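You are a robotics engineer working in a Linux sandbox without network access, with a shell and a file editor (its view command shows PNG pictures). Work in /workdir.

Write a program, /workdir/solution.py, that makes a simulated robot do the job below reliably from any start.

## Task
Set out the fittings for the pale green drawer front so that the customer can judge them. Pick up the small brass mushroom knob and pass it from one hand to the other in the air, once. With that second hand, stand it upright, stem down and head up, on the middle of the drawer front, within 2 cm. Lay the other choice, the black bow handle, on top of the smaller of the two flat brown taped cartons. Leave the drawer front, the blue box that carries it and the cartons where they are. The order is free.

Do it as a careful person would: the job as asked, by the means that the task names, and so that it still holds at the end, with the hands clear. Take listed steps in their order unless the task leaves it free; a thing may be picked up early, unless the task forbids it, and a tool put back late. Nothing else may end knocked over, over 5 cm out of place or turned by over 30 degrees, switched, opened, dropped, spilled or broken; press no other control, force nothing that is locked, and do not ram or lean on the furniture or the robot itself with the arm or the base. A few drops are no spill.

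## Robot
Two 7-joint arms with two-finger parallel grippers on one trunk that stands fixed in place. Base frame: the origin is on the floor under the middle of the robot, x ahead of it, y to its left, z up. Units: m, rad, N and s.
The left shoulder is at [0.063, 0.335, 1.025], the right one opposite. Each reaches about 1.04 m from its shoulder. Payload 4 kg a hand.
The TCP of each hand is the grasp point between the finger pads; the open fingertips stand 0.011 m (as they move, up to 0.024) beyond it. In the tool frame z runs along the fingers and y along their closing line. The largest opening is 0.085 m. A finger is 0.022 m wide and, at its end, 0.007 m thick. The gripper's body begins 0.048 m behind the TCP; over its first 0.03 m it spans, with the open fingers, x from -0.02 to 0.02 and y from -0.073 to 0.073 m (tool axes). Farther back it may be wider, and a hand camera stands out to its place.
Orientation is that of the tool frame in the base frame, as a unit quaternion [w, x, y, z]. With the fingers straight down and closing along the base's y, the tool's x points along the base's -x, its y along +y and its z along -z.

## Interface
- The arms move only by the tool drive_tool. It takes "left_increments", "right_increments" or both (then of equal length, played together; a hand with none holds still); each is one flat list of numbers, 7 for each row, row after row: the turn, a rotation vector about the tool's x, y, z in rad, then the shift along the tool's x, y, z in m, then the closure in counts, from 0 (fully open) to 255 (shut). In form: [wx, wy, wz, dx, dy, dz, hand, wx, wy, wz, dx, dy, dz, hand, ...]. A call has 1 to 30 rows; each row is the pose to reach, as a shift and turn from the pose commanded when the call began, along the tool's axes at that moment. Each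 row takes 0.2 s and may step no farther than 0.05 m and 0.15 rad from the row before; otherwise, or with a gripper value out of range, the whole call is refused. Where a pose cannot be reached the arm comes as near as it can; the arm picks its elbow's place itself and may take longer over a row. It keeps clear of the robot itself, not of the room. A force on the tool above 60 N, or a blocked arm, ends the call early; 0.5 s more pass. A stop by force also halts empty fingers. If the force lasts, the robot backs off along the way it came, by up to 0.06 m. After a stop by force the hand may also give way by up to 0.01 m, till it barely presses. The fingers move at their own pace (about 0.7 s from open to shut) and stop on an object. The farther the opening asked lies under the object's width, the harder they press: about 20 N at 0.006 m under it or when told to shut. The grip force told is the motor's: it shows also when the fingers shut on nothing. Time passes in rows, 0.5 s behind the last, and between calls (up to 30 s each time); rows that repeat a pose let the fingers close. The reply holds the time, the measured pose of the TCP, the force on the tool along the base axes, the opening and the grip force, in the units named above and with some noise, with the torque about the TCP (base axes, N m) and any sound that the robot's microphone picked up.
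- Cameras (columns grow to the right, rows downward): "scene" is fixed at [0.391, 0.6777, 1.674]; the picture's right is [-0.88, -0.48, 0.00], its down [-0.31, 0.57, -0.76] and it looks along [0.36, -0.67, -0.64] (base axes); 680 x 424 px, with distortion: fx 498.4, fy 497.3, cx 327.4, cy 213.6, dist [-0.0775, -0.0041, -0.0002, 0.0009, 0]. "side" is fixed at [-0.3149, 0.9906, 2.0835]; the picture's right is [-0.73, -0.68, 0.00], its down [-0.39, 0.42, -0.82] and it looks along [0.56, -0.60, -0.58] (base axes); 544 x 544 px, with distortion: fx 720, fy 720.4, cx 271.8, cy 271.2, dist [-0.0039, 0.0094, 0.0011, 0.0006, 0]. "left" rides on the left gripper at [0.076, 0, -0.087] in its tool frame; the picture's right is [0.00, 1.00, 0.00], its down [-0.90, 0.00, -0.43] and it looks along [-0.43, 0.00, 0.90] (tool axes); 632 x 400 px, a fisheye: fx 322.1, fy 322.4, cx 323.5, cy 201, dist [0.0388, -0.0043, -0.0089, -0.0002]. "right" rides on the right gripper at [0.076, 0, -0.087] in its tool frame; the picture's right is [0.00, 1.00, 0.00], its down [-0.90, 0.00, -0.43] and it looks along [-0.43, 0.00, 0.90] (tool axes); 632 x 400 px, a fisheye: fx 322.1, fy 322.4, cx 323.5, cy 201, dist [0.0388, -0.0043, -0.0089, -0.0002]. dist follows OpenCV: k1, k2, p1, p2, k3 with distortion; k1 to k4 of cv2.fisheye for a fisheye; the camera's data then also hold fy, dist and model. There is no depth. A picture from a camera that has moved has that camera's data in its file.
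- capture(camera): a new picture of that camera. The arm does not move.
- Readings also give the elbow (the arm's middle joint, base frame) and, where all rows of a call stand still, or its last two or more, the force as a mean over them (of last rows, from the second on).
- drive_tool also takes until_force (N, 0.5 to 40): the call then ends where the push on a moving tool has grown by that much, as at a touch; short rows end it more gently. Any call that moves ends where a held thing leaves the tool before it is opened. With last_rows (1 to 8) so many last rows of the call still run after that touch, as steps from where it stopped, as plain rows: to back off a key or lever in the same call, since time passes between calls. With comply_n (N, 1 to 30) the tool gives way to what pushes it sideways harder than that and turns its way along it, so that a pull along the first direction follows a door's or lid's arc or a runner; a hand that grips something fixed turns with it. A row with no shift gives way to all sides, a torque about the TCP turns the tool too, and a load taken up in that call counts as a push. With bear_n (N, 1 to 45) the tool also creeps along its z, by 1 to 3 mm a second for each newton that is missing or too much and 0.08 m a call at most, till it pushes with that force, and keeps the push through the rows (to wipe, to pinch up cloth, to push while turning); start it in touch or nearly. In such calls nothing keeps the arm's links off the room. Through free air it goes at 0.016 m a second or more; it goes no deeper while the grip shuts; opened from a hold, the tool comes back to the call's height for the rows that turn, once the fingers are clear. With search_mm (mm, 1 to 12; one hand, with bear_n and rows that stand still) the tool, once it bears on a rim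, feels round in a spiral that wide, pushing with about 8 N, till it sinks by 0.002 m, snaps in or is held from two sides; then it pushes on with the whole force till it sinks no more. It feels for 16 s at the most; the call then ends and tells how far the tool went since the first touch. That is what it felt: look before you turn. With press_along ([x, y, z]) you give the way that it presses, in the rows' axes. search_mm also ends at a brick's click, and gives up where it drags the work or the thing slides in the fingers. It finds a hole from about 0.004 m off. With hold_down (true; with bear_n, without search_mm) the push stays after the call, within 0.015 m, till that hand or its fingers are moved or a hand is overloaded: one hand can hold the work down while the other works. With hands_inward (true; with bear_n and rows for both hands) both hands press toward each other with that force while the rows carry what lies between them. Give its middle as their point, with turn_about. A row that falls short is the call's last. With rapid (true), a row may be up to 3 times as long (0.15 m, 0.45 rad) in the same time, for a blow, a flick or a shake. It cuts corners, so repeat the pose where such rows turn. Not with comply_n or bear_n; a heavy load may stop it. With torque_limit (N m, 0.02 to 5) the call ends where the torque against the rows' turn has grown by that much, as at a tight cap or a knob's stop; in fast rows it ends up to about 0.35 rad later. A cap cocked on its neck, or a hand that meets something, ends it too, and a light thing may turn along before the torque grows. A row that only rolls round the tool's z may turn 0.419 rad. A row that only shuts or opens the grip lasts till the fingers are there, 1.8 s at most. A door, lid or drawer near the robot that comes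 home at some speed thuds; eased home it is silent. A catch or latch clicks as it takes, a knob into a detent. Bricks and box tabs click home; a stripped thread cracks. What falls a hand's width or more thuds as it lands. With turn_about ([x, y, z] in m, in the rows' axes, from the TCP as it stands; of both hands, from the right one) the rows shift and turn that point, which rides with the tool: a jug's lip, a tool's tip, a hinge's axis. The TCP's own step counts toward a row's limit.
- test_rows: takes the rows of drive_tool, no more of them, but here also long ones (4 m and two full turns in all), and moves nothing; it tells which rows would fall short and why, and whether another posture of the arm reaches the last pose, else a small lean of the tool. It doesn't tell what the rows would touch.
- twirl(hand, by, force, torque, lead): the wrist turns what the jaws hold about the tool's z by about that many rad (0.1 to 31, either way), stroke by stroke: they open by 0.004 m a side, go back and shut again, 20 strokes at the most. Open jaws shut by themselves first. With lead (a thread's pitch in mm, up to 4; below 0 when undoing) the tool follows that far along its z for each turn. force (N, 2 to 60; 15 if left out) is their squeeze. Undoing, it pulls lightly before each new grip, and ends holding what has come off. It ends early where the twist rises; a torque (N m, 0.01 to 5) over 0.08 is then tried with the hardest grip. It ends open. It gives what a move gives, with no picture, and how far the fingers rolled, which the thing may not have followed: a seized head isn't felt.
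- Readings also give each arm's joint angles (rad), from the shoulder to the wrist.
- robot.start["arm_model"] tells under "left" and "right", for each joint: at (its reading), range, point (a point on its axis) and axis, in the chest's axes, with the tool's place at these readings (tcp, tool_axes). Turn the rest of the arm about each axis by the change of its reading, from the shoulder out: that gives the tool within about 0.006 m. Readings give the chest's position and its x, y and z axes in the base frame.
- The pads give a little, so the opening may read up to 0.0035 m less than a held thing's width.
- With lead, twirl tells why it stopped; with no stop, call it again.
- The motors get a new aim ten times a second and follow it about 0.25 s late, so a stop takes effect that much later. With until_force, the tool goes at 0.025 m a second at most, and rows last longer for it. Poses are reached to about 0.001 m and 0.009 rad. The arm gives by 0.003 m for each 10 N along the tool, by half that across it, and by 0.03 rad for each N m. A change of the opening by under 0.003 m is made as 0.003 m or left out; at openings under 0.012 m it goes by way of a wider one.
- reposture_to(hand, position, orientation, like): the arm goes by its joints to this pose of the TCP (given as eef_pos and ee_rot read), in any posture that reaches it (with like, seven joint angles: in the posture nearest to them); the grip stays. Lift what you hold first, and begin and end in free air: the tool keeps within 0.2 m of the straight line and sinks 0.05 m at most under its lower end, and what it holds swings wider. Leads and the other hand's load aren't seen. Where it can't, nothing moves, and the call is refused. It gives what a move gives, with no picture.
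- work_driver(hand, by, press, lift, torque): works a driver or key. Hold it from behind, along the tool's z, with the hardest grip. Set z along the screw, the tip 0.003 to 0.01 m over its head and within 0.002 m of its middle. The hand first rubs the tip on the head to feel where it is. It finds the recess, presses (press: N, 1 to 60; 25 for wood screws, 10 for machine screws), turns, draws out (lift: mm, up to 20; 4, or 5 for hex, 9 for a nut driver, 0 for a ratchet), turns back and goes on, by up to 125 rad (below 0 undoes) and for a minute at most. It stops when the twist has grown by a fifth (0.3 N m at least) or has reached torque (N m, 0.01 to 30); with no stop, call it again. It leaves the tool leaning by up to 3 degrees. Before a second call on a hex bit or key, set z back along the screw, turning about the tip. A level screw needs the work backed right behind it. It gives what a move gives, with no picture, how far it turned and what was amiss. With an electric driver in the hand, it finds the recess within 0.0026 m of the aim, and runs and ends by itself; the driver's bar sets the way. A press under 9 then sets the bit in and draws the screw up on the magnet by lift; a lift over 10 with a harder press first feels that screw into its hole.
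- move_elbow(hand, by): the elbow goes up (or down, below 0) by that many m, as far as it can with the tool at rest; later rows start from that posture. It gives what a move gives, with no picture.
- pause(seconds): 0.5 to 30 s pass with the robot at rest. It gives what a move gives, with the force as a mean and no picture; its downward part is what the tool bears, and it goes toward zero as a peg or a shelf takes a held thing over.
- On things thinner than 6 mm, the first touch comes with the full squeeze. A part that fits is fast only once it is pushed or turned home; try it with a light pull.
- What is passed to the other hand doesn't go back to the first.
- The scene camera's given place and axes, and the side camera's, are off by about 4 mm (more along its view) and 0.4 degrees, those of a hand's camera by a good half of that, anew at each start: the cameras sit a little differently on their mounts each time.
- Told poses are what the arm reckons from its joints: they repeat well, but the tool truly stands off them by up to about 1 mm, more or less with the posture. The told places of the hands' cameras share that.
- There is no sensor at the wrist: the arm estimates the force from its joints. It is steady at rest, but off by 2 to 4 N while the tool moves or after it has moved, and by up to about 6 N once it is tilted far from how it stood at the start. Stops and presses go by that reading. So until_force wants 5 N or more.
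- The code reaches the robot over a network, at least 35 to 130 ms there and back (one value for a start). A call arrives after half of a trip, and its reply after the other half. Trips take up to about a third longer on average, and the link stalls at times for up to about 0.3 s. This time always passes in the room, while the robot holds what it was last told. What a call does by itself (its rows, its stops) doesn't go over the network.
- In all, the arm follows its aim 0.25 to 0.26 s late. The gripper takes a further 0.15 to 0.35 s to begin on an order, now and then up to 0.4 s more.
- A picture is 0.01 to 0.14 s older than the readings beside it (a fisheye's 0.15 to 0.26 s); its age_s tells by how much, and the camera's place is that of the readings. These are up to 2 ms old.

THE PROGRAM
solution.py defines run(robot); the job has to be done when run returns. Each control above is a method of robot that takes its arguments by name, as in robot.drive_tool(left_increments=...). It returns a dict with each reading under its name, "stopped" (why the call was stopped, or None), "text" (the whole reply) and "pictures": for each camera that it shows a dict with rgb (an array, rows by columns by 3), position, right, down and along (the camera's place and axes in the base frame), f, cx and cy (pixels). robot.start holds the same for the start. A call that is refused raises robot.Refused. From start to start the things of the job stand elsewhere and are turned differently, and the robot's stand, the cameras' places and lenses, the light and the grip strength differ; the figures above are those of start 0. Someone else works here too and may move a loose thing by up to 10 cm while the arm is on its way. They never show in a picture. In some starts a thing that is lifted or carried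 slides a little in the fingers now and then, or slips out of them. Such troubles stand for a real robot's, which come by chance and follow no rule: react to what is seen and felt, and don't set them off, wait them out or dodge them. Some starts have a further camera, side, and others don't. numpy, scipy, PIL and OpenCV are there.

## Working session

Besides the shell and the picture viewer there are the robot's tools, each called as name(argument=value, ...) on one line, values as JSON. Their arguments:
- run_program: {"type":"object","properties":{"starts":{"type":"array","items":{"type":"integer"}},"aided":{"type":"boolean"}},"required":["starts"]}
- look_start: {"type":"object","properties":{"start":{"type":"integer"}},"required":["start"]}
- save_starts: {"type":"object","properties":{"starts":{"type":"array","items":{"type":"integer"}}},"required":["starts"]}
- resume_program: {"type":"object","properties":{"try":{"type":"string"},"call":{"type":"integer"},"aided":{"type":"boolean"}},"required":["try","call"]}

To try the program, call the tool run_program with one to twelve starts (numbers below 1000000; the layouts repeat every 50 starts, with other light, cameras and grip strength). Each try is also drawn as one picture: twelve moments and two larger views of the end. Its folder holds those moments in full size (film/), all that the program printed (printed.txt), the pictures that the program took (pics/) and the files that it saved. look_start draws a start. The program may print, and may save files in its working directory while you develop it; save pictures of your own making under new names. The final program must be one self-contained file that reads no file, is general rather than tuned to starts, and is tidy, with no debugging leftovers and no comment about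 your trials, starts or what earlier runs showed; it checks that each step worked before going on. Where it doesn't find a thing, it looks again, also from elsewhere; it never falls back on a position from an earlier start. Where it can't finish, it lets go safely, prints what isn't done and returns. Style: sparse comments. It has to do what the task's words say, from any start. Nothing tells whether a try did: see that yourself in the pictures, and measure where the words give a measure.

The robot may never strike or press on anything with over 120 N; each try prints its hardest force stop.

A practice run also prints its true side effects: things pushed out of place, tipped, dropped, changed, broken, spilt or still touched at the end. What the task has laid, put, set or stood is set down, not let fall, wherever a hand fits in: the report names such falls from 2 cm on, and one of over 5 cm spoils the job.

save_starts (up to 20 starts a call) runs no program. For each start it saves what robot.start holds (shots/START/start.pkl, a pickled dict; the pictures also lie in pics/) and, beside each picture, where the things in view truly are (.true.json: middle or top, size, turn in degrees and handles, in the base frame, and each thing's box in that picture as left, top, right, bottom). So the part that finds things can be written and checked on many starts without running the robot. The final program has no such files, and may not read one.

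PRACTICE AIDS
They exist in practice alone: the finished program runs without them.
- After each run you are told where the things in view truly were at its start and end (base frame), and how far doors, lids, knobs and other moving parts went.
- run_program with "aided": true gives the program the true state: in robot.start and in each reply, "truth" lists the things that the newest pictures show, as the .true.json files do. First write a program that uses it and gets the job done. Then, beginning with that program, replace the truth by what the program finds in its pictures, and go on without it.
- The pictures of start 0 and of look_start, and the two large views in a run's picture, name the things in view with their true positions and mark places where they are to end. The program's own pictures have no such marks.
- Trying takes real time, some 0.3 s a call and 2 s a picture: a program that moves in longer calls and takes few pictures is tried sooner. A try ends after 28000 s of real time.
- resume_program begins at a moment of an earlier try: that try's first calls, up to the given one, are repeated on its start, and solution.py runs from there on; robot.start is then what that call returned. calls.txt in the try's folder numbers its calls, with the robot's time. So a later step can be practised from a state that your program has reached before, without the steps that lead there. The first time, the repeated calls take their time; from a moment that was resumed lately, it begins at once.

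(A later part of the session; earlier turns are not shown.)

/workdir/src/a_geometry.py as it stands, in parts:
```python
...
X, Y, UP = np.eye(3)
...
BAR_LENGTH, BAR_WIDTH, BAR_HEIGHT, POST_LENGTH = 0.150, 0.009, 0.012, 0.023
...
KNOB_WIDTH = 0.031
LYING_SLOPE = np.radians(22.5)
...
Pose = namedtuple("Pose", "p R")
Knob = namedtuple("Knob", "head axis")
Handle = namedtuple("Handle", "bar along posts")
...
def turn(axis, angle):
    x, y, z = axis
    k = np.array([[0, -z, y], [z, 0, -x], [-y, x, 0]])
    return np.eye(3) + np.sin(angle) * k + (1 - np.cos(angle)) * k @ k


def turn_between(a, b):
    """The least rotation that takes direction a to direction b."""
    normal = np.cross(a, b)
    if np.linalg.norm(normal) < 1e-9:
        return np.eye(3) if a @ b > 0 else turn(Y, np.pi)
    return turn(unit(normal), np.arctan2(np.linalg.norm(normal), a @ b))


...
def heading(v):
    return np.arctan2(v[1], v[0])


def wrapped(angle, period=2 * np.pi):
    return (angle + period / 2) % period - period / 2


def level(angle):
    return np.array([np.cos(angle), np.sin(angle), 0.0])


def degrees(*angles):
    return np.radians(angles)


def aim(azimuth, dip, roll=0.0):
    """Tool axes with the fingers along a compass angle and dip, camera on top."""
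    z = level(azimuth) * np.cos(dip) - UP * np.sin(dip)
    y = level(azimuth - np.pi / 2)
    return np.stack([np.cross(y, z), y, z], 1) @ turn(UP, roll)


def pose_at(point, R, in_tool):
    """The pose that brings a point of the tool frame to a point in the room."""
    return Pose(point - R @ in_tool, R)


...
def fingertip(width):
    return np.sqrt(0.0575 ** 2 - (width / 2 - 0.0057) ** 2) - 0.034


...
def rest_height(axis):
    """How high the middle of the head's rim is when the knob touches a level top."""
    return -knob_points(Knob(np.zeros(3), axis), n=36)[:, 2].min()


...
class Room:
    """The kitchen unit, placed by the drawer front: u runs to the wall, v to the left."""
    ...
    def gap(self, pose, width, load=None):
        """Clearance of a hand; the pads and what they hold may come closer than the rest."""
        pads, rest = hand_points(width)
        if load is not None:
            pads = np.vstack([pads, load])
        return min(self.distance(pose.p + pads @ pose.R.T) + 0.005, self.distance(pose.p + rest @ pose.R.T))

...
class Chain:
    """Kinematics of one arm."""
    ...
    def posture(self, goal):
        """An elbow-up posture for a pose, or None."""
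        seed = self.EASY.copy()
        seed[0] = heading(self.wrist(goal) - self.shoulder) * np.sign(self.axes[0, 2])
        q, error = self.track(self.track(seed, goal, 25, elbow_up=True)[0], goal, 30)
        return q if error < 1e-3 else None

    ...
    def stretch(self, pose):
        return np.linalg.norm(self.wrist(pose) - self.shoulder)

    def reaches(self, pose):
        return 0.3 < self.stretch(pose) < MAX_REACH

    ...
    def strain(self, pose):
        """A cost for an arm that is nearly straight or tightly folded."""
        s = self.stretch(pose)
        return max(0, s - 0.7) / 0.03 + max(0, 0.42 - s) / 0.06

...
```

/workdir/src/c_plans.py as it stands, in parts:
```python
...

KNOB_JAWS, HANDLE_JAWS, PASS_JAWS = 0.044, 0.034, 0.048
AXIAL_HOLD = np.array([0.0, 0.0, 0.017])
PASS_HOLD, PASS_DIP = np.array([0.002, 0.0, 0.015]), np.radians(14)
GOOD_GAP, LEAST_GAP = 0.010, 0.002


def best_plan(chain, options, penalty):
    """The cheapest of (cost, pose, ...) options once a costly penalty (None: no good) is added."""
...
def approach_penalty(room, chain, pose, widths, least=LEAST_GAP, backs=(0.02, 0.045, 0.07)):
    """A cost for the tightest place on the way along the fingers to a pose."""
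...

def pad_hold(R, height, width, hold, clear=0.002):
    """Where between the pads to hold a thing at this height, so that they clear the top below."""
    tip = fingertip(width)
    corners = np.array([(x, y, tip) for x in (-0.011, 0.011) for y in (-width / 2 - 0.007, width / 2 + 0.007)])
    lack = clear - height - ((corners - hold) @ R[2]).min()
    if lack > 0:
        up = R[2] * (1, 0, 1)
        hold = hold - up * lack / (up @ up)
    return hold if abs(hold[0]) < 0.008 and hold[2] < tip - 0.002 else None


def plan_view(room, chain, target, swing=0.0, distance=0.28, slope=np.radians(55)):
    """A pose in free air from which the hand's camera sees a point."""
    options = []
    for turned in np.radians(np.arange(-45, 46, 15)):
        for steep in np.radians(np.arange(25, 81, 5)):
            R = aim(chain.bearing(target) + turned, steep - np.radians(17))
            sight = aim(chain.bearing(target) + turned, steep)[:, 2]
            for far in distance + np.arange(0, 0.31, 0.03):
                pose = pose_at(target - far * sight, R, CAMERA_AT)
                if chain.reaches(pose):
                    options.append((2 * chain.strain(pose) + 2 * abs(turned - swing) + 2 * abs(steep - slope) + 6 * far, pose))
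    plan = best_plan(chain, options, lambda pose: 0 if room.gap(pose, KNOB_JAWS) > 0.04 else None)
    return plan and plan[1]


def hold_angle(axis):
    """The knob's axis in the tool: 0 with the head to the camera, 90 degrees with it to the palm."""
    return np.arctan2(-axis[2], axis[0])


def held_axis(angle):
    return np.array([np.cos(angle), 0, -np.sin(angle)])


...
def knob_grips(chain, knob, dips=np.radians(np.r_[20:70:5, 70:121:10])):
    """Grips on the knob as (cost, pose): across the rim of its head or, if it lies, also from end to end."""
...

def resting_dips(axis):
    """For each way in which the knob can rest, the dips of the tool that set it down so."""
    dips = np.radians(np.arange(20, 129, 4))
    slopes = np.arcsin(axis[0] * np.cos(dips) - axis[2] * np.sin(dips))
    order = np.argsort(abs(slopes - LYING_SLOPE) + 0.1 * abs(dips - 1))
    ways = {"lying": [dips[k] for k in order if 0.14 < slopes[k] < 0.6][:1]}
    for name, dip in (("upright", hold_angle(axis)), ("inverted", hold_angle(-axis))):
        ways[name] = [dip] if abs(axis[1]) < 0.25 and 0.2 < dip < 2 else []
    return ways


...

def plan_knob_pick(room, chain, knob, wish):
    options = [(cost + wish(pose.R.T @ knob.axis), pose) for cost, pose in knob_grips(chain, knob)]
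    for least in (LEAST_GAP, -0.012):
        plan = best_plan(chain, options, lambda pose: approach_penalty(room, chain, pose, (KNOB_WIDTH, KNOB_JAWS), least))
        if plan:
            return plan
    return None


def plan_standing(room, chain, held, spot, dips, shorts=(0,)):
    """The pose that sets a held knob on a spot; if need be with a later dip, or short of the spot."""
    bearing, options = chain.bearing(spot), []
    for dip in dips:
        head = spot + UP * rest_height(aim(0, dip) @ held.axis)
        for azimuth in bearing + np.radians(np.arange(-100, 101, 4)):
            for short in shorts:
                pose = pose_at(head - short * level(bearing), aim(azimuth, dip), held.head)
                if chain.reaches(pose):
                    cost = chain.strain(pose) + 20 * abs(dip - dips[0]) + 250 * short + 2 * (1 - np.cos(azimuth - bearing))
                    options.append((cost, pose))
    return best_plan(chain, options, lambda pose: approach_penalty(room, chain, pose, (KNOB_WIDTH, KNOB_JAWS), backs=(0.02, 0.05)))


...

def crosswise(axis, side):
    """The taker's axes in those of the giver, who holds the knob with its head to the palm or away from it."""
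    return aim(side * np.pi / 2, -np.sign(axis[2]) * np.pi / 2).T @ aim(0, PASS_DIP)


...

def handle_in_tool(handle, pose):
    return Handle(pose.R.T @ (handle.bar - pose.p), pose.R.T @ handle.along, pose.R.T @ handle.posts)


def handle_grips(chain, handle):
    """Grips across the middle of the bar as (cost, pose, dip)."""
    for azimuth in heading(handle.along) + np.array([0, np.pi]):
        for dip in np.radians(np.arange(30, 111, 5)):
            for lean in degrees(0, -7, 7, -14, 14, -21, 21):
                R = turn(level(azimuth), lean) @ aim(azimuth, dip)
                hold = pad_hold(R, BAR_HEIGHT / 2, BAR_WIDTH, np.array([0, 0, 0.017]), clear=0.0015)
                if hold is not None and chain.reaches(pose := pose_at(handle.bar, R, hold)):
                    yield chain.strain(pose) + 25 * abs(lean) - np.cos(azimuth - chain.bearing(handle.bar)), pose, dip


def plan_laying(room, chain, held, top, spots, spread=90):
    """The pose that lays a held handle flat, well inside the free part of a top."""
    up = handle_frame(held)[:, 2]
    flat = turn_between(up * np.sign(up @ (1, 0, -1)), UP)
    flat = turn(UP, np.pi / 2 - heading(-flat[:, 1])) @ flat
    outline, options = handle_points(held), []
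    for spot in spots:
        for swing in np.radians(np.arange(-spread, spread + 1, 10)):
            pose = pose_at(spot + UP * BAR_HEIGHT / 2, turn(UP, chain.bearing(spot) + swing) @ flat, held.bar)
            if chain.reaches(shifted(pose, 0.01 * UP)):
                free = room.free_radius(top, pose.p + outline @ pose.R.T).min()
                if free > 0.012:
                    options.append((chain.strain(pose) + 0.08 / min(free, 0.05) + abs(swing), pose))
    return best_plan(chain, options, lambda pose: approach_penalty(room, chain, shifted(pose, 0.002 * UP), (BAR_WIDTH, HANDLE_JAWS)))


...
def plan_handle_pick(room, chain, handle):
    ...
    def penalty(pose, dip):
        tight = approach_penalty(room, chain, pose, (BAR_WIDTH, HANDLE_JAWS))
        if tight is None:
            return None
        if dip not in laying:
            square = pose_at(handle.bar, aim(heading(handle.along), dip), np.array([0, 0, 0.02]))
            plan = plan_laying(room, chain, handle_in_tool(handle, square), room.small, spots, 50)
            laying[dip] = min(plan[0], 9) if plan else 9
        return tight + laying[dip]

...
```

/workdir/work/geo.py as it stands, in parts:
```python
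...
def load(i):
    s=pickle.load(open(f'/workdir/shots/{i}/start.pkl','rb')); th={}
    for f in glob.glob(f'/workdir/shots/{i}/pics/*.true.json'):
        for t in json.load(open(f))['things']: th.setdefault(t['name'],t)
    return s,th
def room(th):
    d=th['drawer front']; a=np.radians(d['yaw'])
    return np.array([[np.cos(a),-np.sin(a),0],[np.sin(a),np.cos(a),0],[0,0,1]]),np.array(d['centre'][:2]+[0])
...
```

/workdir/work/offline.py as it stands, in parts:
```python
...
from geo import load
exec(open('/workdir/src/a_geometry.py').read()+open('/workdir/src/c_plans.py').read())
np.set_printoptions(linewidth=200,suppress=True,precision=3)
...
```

```bash
cd /workdir && python3 - <<'E'
s=open('src/c_plans.py').read()
a=s.index('def pad_hold'); b=s.index('def plan_view')
s=s[:a]+'''def pad_hold(R, height, width, wish):
    """The place between the pads, nearest to the wish, to hold a point at this height with the pads clear of the top below."""
    tip = fingertip(width) * UP
    corners = tip + np.array([(x, y, 0) for x in (-0.011, 0.011) for y in (-width / 2 - 0.007, width / 2 + 0.007)])
    lowest = (corners @ R[2]).min() - 0.0018
    if wish @ R[2] - lowest <= height:
        return wish
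    holds = tip + PAD_GRID
    holds = holds[holds @ R[2] - lowest <= height]
    return holds[np.linalg.norm(holds - wish, axis=1).argmin()] if len(holds) else None


'''+s[b:]
s=s.replace("GOOD_GAP, LEAST_GAP = 0.010, 0.002\n","PAD_GRID = np.array([(x, 0, z) for x in np.arange(-0.0085, 0.0086, 0.0005) for z in np.arange(-0.012, -0.0024, 0.0005)])\nGOOD_GAP, LEAST_GAP = 0.010, 0.002\n")
a=s.index('def resting_dips'); b=s.index('def plan_knob_pick')
s=s[:a]+'''def resting_ways(axis):
    """For each way in which the held knob can be set down, the tool's dip and axes that do it."""
    ways = {}
    for name, end in (("upright", axis), ("inverted", -axis)):
        dip = hold_angle(end)
        if abs(axis[1]) < 0.45 and 0 < dip < 2:
            ways[name] = dip, turn_between(aim(0, dip) @ end, UP) @ aim(0, dip)
    dips = np.radians(np.arange(22, 129, 4))
    slopes = axis[0] * np.cos(dips) - axis[2] * np.sin(dips)
    best = np.argmin(abs(slopes - np.sin(LYING_SLOPE)) + 0.1 * abs(dips - 1))
    if 0.14 < slopes[best] < 0.56:
        ways["lying"] = dips[best], aim(0, dips[best])
    return ways


def giver_wish(axis):
    """How far a hold is from one that serves for the pass."""
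    if abs(axis[2]) > 0.9995:
        return 0
    ways = resting_ways(axis)
    flat = [ways[name][0] for name in ("upright", "inverted") if name in ways and ways[name][0] > 0.34]
    return 6 + 2 * abs(flat[0] - 0.9) if flat else 14 if "lying" in ways else 40


def taker_wish(axis):
    """How far a hold is from one that stands the knob on the drawer front."""
    ways = resting_ways(axis)
    if "upright" in ways and ways["upright"][0] > 0.2:
        return min(8, 12 * abs(ways["upright"][0] - 0.4))
    return 14 + 2 * abs(ways["lying"][0] - 0.9) if "lying" in ways else 22 if "inverted" in ways else 40


'''+s[b:]
a=s.index('def plan_standing'); b=s.index('def crosswise')
s=s[:a]+'''def plan_standing(room, chain, held, spot, axes, leans=(0,), shorts=(0,)):
    """The pose that sets a held knob on a spot; if need be leaning a little, or short of the spot."""
    bearing, options = chain.bearing(spot), []
    for lean in leans:
        leaning = turn(Y, lean) @ axes
        head = spot + UP * rest_height(leaning @ held.axis)
        for azimuth, short in product(bearing + np.radians(np.arange(-100, 101, 4)), shorts):
            pose = pose_at(head - short * level(bearing), turn(UP, azimuth) @ leaning, held.head)
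            if chain.reaches(pose):
                options.append((chain.strain(pose) + 20 * abs(lean) + 250 * short + 2 * (1 - np.cos(azimuth - bearing)), pose))
    plan = best_plan(chain, options, lambda pose: approach_penalty(room, chain, pose, (KNOB_WIDTH, KNOB_JAWS), backs=(0.02, 0.05)))
    return plan and plan[1]


def plan_on_front(room, chain, held):
    upright = resting_ways(held.axis).get("upright")
    leans, shorts = degrees(0, -4, 4, -6, 6, -8, 8, -10, 10), (0, 0.003, 0.006, 0.009, 0.012)
    return upright and plan_standing(room, chain, held, room.front.top, upright[1], leans, shorts)


def plan_put_down(room, chain, held, near, order):
    """A pose that sets the knob down, the best way up, where the same hand can take it from straight above."""
    spots, ways = [], resting_ways(held.axis)
    for top in (room.small, room.large, room.counter):
        for point, free in zip(*room.spots(top, 0.0125 if top is room.large else 0.02)):
            above = pose_at(point + 0.025 * UP, aim(0, np.pi / 2), AXIAL_HOLD)
            if free > 0.024 and chain.reaches(above):
                spots.append((point, 3 * np.linalg.norm(point - near) + 0.3 * chain.strain(above), min(free, 0.07)))
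    for name in [name for name in order if name in ways]:
        axes = ways[name][1]
        ranked = sorted(spots, key=lambda s: s[1] + (0.15 if name == "lying" else 0.05) / s[2])
        reached = [p for p, _, _ in ranked if chain.reaches(Pose(p + 0.02 * UP, turn(UP, chain.bearing(p)) @ axes))]
        for point in reached[:30] + reached[30::15]:
            grips = list(knob_grips(chain, Knob(point + 0.02 * UP, UP), [np.pi / 2]))
            if best_plan(chain, grips, lambda pose: approach_penalty(room, chain, pose, (KNOB_JAWS,), 0.007)):
                if pose := plan_standing(room, chain, held, point, axes):
                    return pose
    return None


'''+s[b:]
a=s.index('def handle_in_tool'); b=s.index('def plan_laying')
s=s[:a]+'''def handle_in_tool(handle, pose):
    """The handle in the tool frame, once the pads have turned it square."""
    skew = turn(UP, wrapped(heading(pose.R[:, 1]) + np.pi / 2 - heading(handle.along), np.pi))
    return Handle(pose.R.T @ (handle.bar - pose.p), pose.R.T @ skew @ handle.along, pose.R.T @ skew @ handle.posts)


def handle_grip(handle, azimuth, dip):
    R = aim(azimuth, dip)
    return pose_at(handle.bar + 0.002 * UP, R, pad_hold(R, BAR_HEIGHT / 2 + 0.002, BAR_WIDTH, np.array([0, 0, 0.015])))


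def handle_grips(chain, handle):
    """Grips across the middle of the bar as (cost, pose, dip)."""
    for side, skew, dip in product((0, np.pi), degrees(0, -15, 15, -30, 30, -42, 42), np.radians(np.arange(30, 101, 5))):
        azimuth = heading(handle.along) + side + skew
        if chain.reaches(pose := handle_grip(handle, azimuth, dip)):
            yield chain.strain(pose) + 8 * abs(skew) - np.cos(azimuth - chain.bearing(handle.bar)) - dip, pose, dip


'''+s[b:]
s=s.replace("square = pose_at(handle.bar, aim(heading(handle.along), dip), np.array([0, 0, 0.02]))","square = handle_grip(handle, heading(handle.along), dip)")
s=s.replace("KNOB_JAWS, HANDLE_JAWS, PASS_JAWS = 0.044, 0.034, 0.048","KNOB_JAWS, HANDLE_JAWS, PASS_JAWS = 0.044, 0.042, 0.048")
open('src/c_plans.py','w').write(s)
E
cat > work/d29.py <<'E'
import sys; sys.path.insert(0,'/workdir/work')
from offline import *
s,th=load(29); D=th['drawer front']; room=Room(D['centre'],np.radians(D['yaw'])); c=Chain(s,'left')
held=Knob(PASS_HOLD,held_axis(PASS_DIP)); b=c.bearing(room.front.top)
print(c.shoulder, c.points)
for lean in (0,4,6,8,10):
  for az in (-16,-8,0):
    R=turn(UP,b+np.radians(az))@aim(0,np.radians(14+lean)); pose=pose_at(room.front.top+UP*rest_height(R@held.axis)-.012*level(b),R,held.head)
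    print(lean,az,round(c.stretch(pose),4),round(room.gap(pose,.044),4),c.posture(pose))
E
python3 work/d29.py; (python3 work/offline.py "[0,24,29]" k > work/o1.txt 2>&1 & python3 work/offline.py "range(50)" h > work/o2.txt 2>&1; wait); cat work/o1.txt; cut -c1-125 work/o2.txt
```

```text
[0.064 0.333 1.025] [[ 0.06   0.33   0.896]
 [ 0.064  0.333  1.025]
 [ 0.133  0.256  1.208]
 [ 0.192  0.171  1.391]
 [ 0.308  0.013  1.463]
 [ 0.37  -0.065  1.499]
 [ 0.37  -0.065  1.332]]
0 -16 0.7253 -0.0086 [ 0.771  1.252 -0.234  0.313 -0.722  0.448  0.988]
0 -8 0.7125 -0.0086 [ 0.799  1.18  -0.305  0.492 -0.379  0.209  0.682]
0 0 0.7081 -0.0086 [ 0.92   1.139 -0.019  0.551 -0.016  0.125  0.034]
4 -16 0.7354 -0.0025 None
4 -8 0.723 -0.0025 [ 0.841  1.196 -0.14   0.361 -0.357  0.377  0.516]
4 0 0.7188 -0.0025 [ 0.923  1.162 -0.008  0.429 -0.018  0.294  0.027]
6 -16 0.7411 0.0017 None
6 -8 0.729 0.0017 [ 0.854  1.226 -0.096  0.255 -0.316  0.48   0.432]
6 0 0.7248 0.0017 [ 0.923  1.186 -0.005  0.341 -0.016  0.394  0.023]
8 -16 0.7473 0.0059 None
8 -8 0.7354 0.0059 None
8 0 0.7313 0.0059 [ 0.924  1.229 -0.003  0.209 -0.014  0.517  0.018]
10 -16 0.7539 0.0101 None
10 -8 0.7422 0.0101 None
10 0 0.7383 0.0101 None
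0 K [0.105 0.151] az -28 dip 35 roll  0 st0.699 gap11.3 | rg [-0.131  0.206] | pass [array([-0.02,  0.06]), array([-0.02,  0.06])] | place az  55 dip 14 roll  0 st0.661 gap 9.5 0 t [0. 0. 0. 0.]
24 K [0.15  0.083] az -21 dip 37 roll 19 st0.715 gap-6.8 | rg [-0.131  0.156] | pass [array([-0.02,  0.06]), array([-0.02,  0.06])] | place az  57 dip 14 roll  0 st0.618 gap10.7 0 t [0. 0. 0. 0.]
29 K [0.139 0.272] az  -3 dip 40 roll  0 st0.684 gap11.4 | rg [ 0.057 -0.183] | pass [array([-0.02,  0.06]), array([-0.06,  0.06])] | place None None t [0. 0. 0. 1.]
0 H r0.55 rel -10 az -42 dip 50 roll  0 st0.367 gap 8.4 | lay ('az  15 dip 49 roll  0 st0.704 gap 8.4', array([ 0.028, -0.176
1 H r0.70 rel  18 az   5 dip 45 roll  0 st0.499 gap 8.4 | lay ('az  10 dip 45 roll  0 st0.683 gap 8.4', array([ 0.027, -0.175
2 H r0.44 rel -62 az -50 dip 55 roll  0 st0.407 gap 8.5 | lay ('az   8 dip 54 roll  0 st0.693 gap 8.5', array([ 0.029, -0.204
3 H r0.72 rel -20 az -32 dip 45 roll  0 st0.522 gap 8.4 | lay ('az  10 dip 45 roll  0 st0.652 gap 8.4', array([ 0.027, -0.175
4 H r0.67 rel  -3 az -32 dip 40 roll  0 st0.431 gap 8.2 | lay ('az  12 dip 40 roll  0 st0.689 gap 8.2', array([ 0.025, -0.176
5 H r0.77 rel -42 az -62 dip 45 roll  0 st0.626 gap 8.4 | lay ('az  14 dip 45 roll  0 st0.671 gap 8.4', array([ 0.027, -0.206
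6 H r0.66 rel  67 az  30 dip 59 roll  0 st0.630 gap 8.6 | lay ('az  11 dip 59 roll  0 st0.693 gap 8.6', array([ 0.029, -0.205
7 H r0.58 rel   6 az   5 dip 55 roll  0 st0.411 gap 8.5 | lay ('az  12 dip 54 roll  0 st0.702 gap 8.5', array([ 0.014, -0.19 
8 H r0.59 rel  -3 az -32 dip 55 roll  0 st0.422 gap 8.5 | lay ('az  10 dip 54 roll  0 st0.703 gap 8.5', array([ 0.029, -0.174
9 H r0.72 rel  65 az  50 dip 45 roll  0 st0.661 gap 8.4 | lay ('az   8 dip 45 roll  0 st0.642 gap 8.4', array([ 0.027, -0.205
10 H r0.63 rel  57 az  43 dip 55 roll  0 st0.570 gap 8.5 | lay ('az  16 dip 55 roll  0 st0.685 gap 8.5', array([ 0.029, -0.17
11 H r0.61 rel -13 az -29 dip 45 roll  0 st0.401 gap 8.4 | lay ('az  16 dip 45 roll  0 st0.688 gap 8.4', array([ 0.027, -0.17
12 H r0.77 rel -83 az -70 dip 45 roll  0 st0.721 gap 8.4 | lay ('az  10 dip 45 roll  0 st0.683 gap 8.4', array([ 0.027, -0.17
13 H r0.66 rel -88 az-108 dip 55 roll  0 st0.694 gap 8.5 | lay ('az  16 dip 54 roll  0 st0.684 gap 8.5', array([ 0.029, -0.17
14 H r0.48 rel -10 az -14 dip 55 roll  0 st0.325 gap 8.5 | lay ('az  11 dip 54 roll  0 st0.709 gap 8.5', array([ 0.029, -0.20
15 H r0.71 rel  32 az   6 dip 65 roll  0 st0.617 gap 8.8 | lay ('az  15 dip 65 roll  0 st0.688 gap 8.8', array([ 0.031, -0.20
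16 H r0.51 rel  12 az -14 dip 49 roll  0 st0.327 gap 8.4 | lay ('az   9 dip 49 roll  0 st0.699 gap 8.4', array([ 0.028, -0.19
17 H r0.64 rel  18 az  -3 dip 59 roll  0 st0.512 gap 8.6 | lay ('az  11 dip 59 roll  0 st0.693 gap 8.6', array([ 0.029, -0.20
18 H r0.63 rel -42 az -68 dip 44 roll  0 st0.490 gap 8.4 | lay ('az  15 dip 45 roll  0 st0.678 gap 8.4', array([ 0.027, -0.17
19 H r0.50 rel  -9 az -43 dip 59 roll  0 st0.365 gap 8.6 | lay ('az  14 dip 60 roll  0 st0.704 gap 8.6', array([ 0.029, -0.20
20 H r0.51 rel -80 az-112 dip 45 roll  0 st0.534 gap 8.4 | lay ('az  13 dip 45 roll  0 st0.669 gap 8.4', array([ 0.027, -0.17
21 H r0.58 rel -80 az-105 dip 65 roll  0 st0.590 gap 8.8 | lay ('az  15 dip 65 roll  0 st0.687 gap 8.8', array([ 0.031, -0.20
22 H r0.85 rel  25 az  24 dip 44 roll  0 st0.653 gap 8.4 | lay ('az  13 dip 45 roll  0 st0.669 gap 8.4', array([ 0.027, -0.17
23 H r0.71 rel  62 az  22 dip 50 roll  0 st0.559 gap 8.4 | lay ('az  31 dip 49 roll  0 st0.724 gap 8.4', array([-0.001, -0.19
24 H r0.68 rel -55 az -81 dip 55 roll  0 st0.607 gap 8.5 | lay ('az  13 dip 54 roll  0 st0.679 gap 8.5', array([ 0.029, -0.17
25 H r0.75 rel  -9 az  -9 dip 45 roll  0 st0.536 gap 8.4 | lay ('az  10 dip 45 roll  0 st0.651 gap 8.4', array([ 0.027, -0.17
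26 H r0.44 rel  67 az  68 dip 59 roll  0 st0.431 gap 8.6 | lay ('az  11 dip 59 roll  0 st0.693 gap 8.6', array([ 0.029, -0.20
27 H r0.53 rel -10 az -21 dip 65 roll  0 st0.425 gap 8.8 | lay ('az   7 dip 65 roll  0 st0.698 gap 8.8', array([ 0.031, -0.17
28 H r0.63 rel -86 az-112 dip 45 roll  0 st0.659 gap 8.4 | lay ('az  10 dip 45 roll  0 st0.651 gap 8.4', array([ 0.027, -0.17
29 H r0.55 rel  73 az -21 dip 95 roll  0 st0.585 gap 9.1 | lay ('az -33 dip 95 roll  0 st0.684 gap 9.1', array([ 0.039, -0.20
30 H r0.64 rel -16 az -50 dip 45 roll  0 st0.436 gap 8.4 | lay ('az  10 dip 45 roll  0 st0.651 gap 8.4', array([ 0.027, -0.17
31 H r0.67 rel -89 az-106 dip 65 roll  0 st0.699 gap 8.8 | lay ('az  15 dip 65 roll  0 st0.687 gap 8.8', array([ 0.031, -0.20
32 H r0.47 rel  60 az  42 dip 50 roll  0 st0.422 gap 8.4 | lay ('az  13 dip 49 roll  0 st0.694 gap 8.4', array([ 0.028, -0.17
33 H r0.50 rel -57 az -54 dip 45 roll  0 st0.427 gap 8.4 | lay ('az  11 dip 45 roll  0 st0.658 gap 8.4', array([ 0.027, -0.20
34 H r0.69 rel -73 az -77 dip 45 roll  0 st0.672 gap 8.4 | lay ('az   9 dip 45 roll  0 st0.696 gap 8.4', array([ 0.027, -0.17
35 H r0.44 rel -31 az -42 dip 55 roll  0 st0.323 gap 8.5 | lay ('az  10 dip 54 roll  0 st0.703 gap 8.5', array([ 0.029, -0.17
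36 H r0.64 rel -12 az -19 dip 45 roll  0 st0.429 gap 8.4 | lay ('az  10 dip 45 roll  0 st0.652 gap 8.4', array([ 0.027, -0.17
37 H r0.72 rel   4 az   3 dip 45 roll  0 st0.503 gap 8.4 | lay ('az  11 dip 45 roll  0 st0.658 gap 8.4', array([ 0.027, -0.20
38 H r0.55 rel  36 az   7 dip 50 roll  0 st0.417 gap 8.4 | lay ('az  14 dip 49 roll  0 st0.696 gap 8.4', array([ 0.028, -0.20
39 H r0.52 rel  86 az  84 dip 45 roll  0 st0.565 gap 8.4 | lay ('az  14 dip 45 roll  0 st0.676 gap 8.4', array([ 0.027, -0.20
40 H r0.57 rel -89 az-124 dip 45 roll  0 st0.615 gap 8.4 | lay ('az   8 dip 45 roll  0 st0.642 gap 8.4', array([ 0.027, -0.20
41 H r0.74 rel -12 az -26 dip 55 roll  0 st0.578 gap 8.5 | lay ('az  16 dip 54 roll  0 st0.685 gap 8.5', array([ 0.029, -0.17
42 H r0.41 rel  47 az-134 dip 44 roll  0 st0.595 gap 8.4 | lay ('az  13 dip 45 roll  0 st0.669 gap 8.4', array([ 0.027, -0.17
43 H r0.64 rel  66 az  58 dip 45 roll  0 st0.595 gap 8.4 | lay ('az   8 dip 45 roll  0 st0.642 gap 8.4', array([ 0.027, -0.20
44 H r0.52 rel -69 az -75 dip 45 roll  0 st0.497 gap 8.4 | lay ('az   8 dip 45 roll  0 st0.642 gap 8.4', array([ 0.027, -0.20
45 H r0.47 rel  -3 az -18 dip 55 roll  0 st0.312 gap 8.5 | lay ('az  10 dip 54 roll  0 st0.703 gap 8.5', array([ 0.029, -0.17
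46 H r0.59 rel  12 az   4 dip 45 roll  0 st0.381 gap 8.4 | lay ('az   7 dip 45 roll  0 st0.688 gap 8.4', array([ 0.026, -0.20
47 H r0.46 rel -77 az -95 dip 45 roll  0 st0.472 gap 8.4 | lay ('az  13 dip 45 roll  0 st0.669 gap 8.4', array([ 0.027, -0.17
48 H r0.78 rel -46 az -51 dip 45 roll  0 st0.651 gap 8.4 | lay ('az   8 dip 45 roll  0 st0.668 gap 8.4', array([ 0.027, -0.20
49 H r0.58 rel  40 az  31 dip 44 roll  0 st0.440 gap 8.4 | lay ('az  11 dip 45 roll  0 st0.658 gap 8.4', array([ 0.027, -0.20
```

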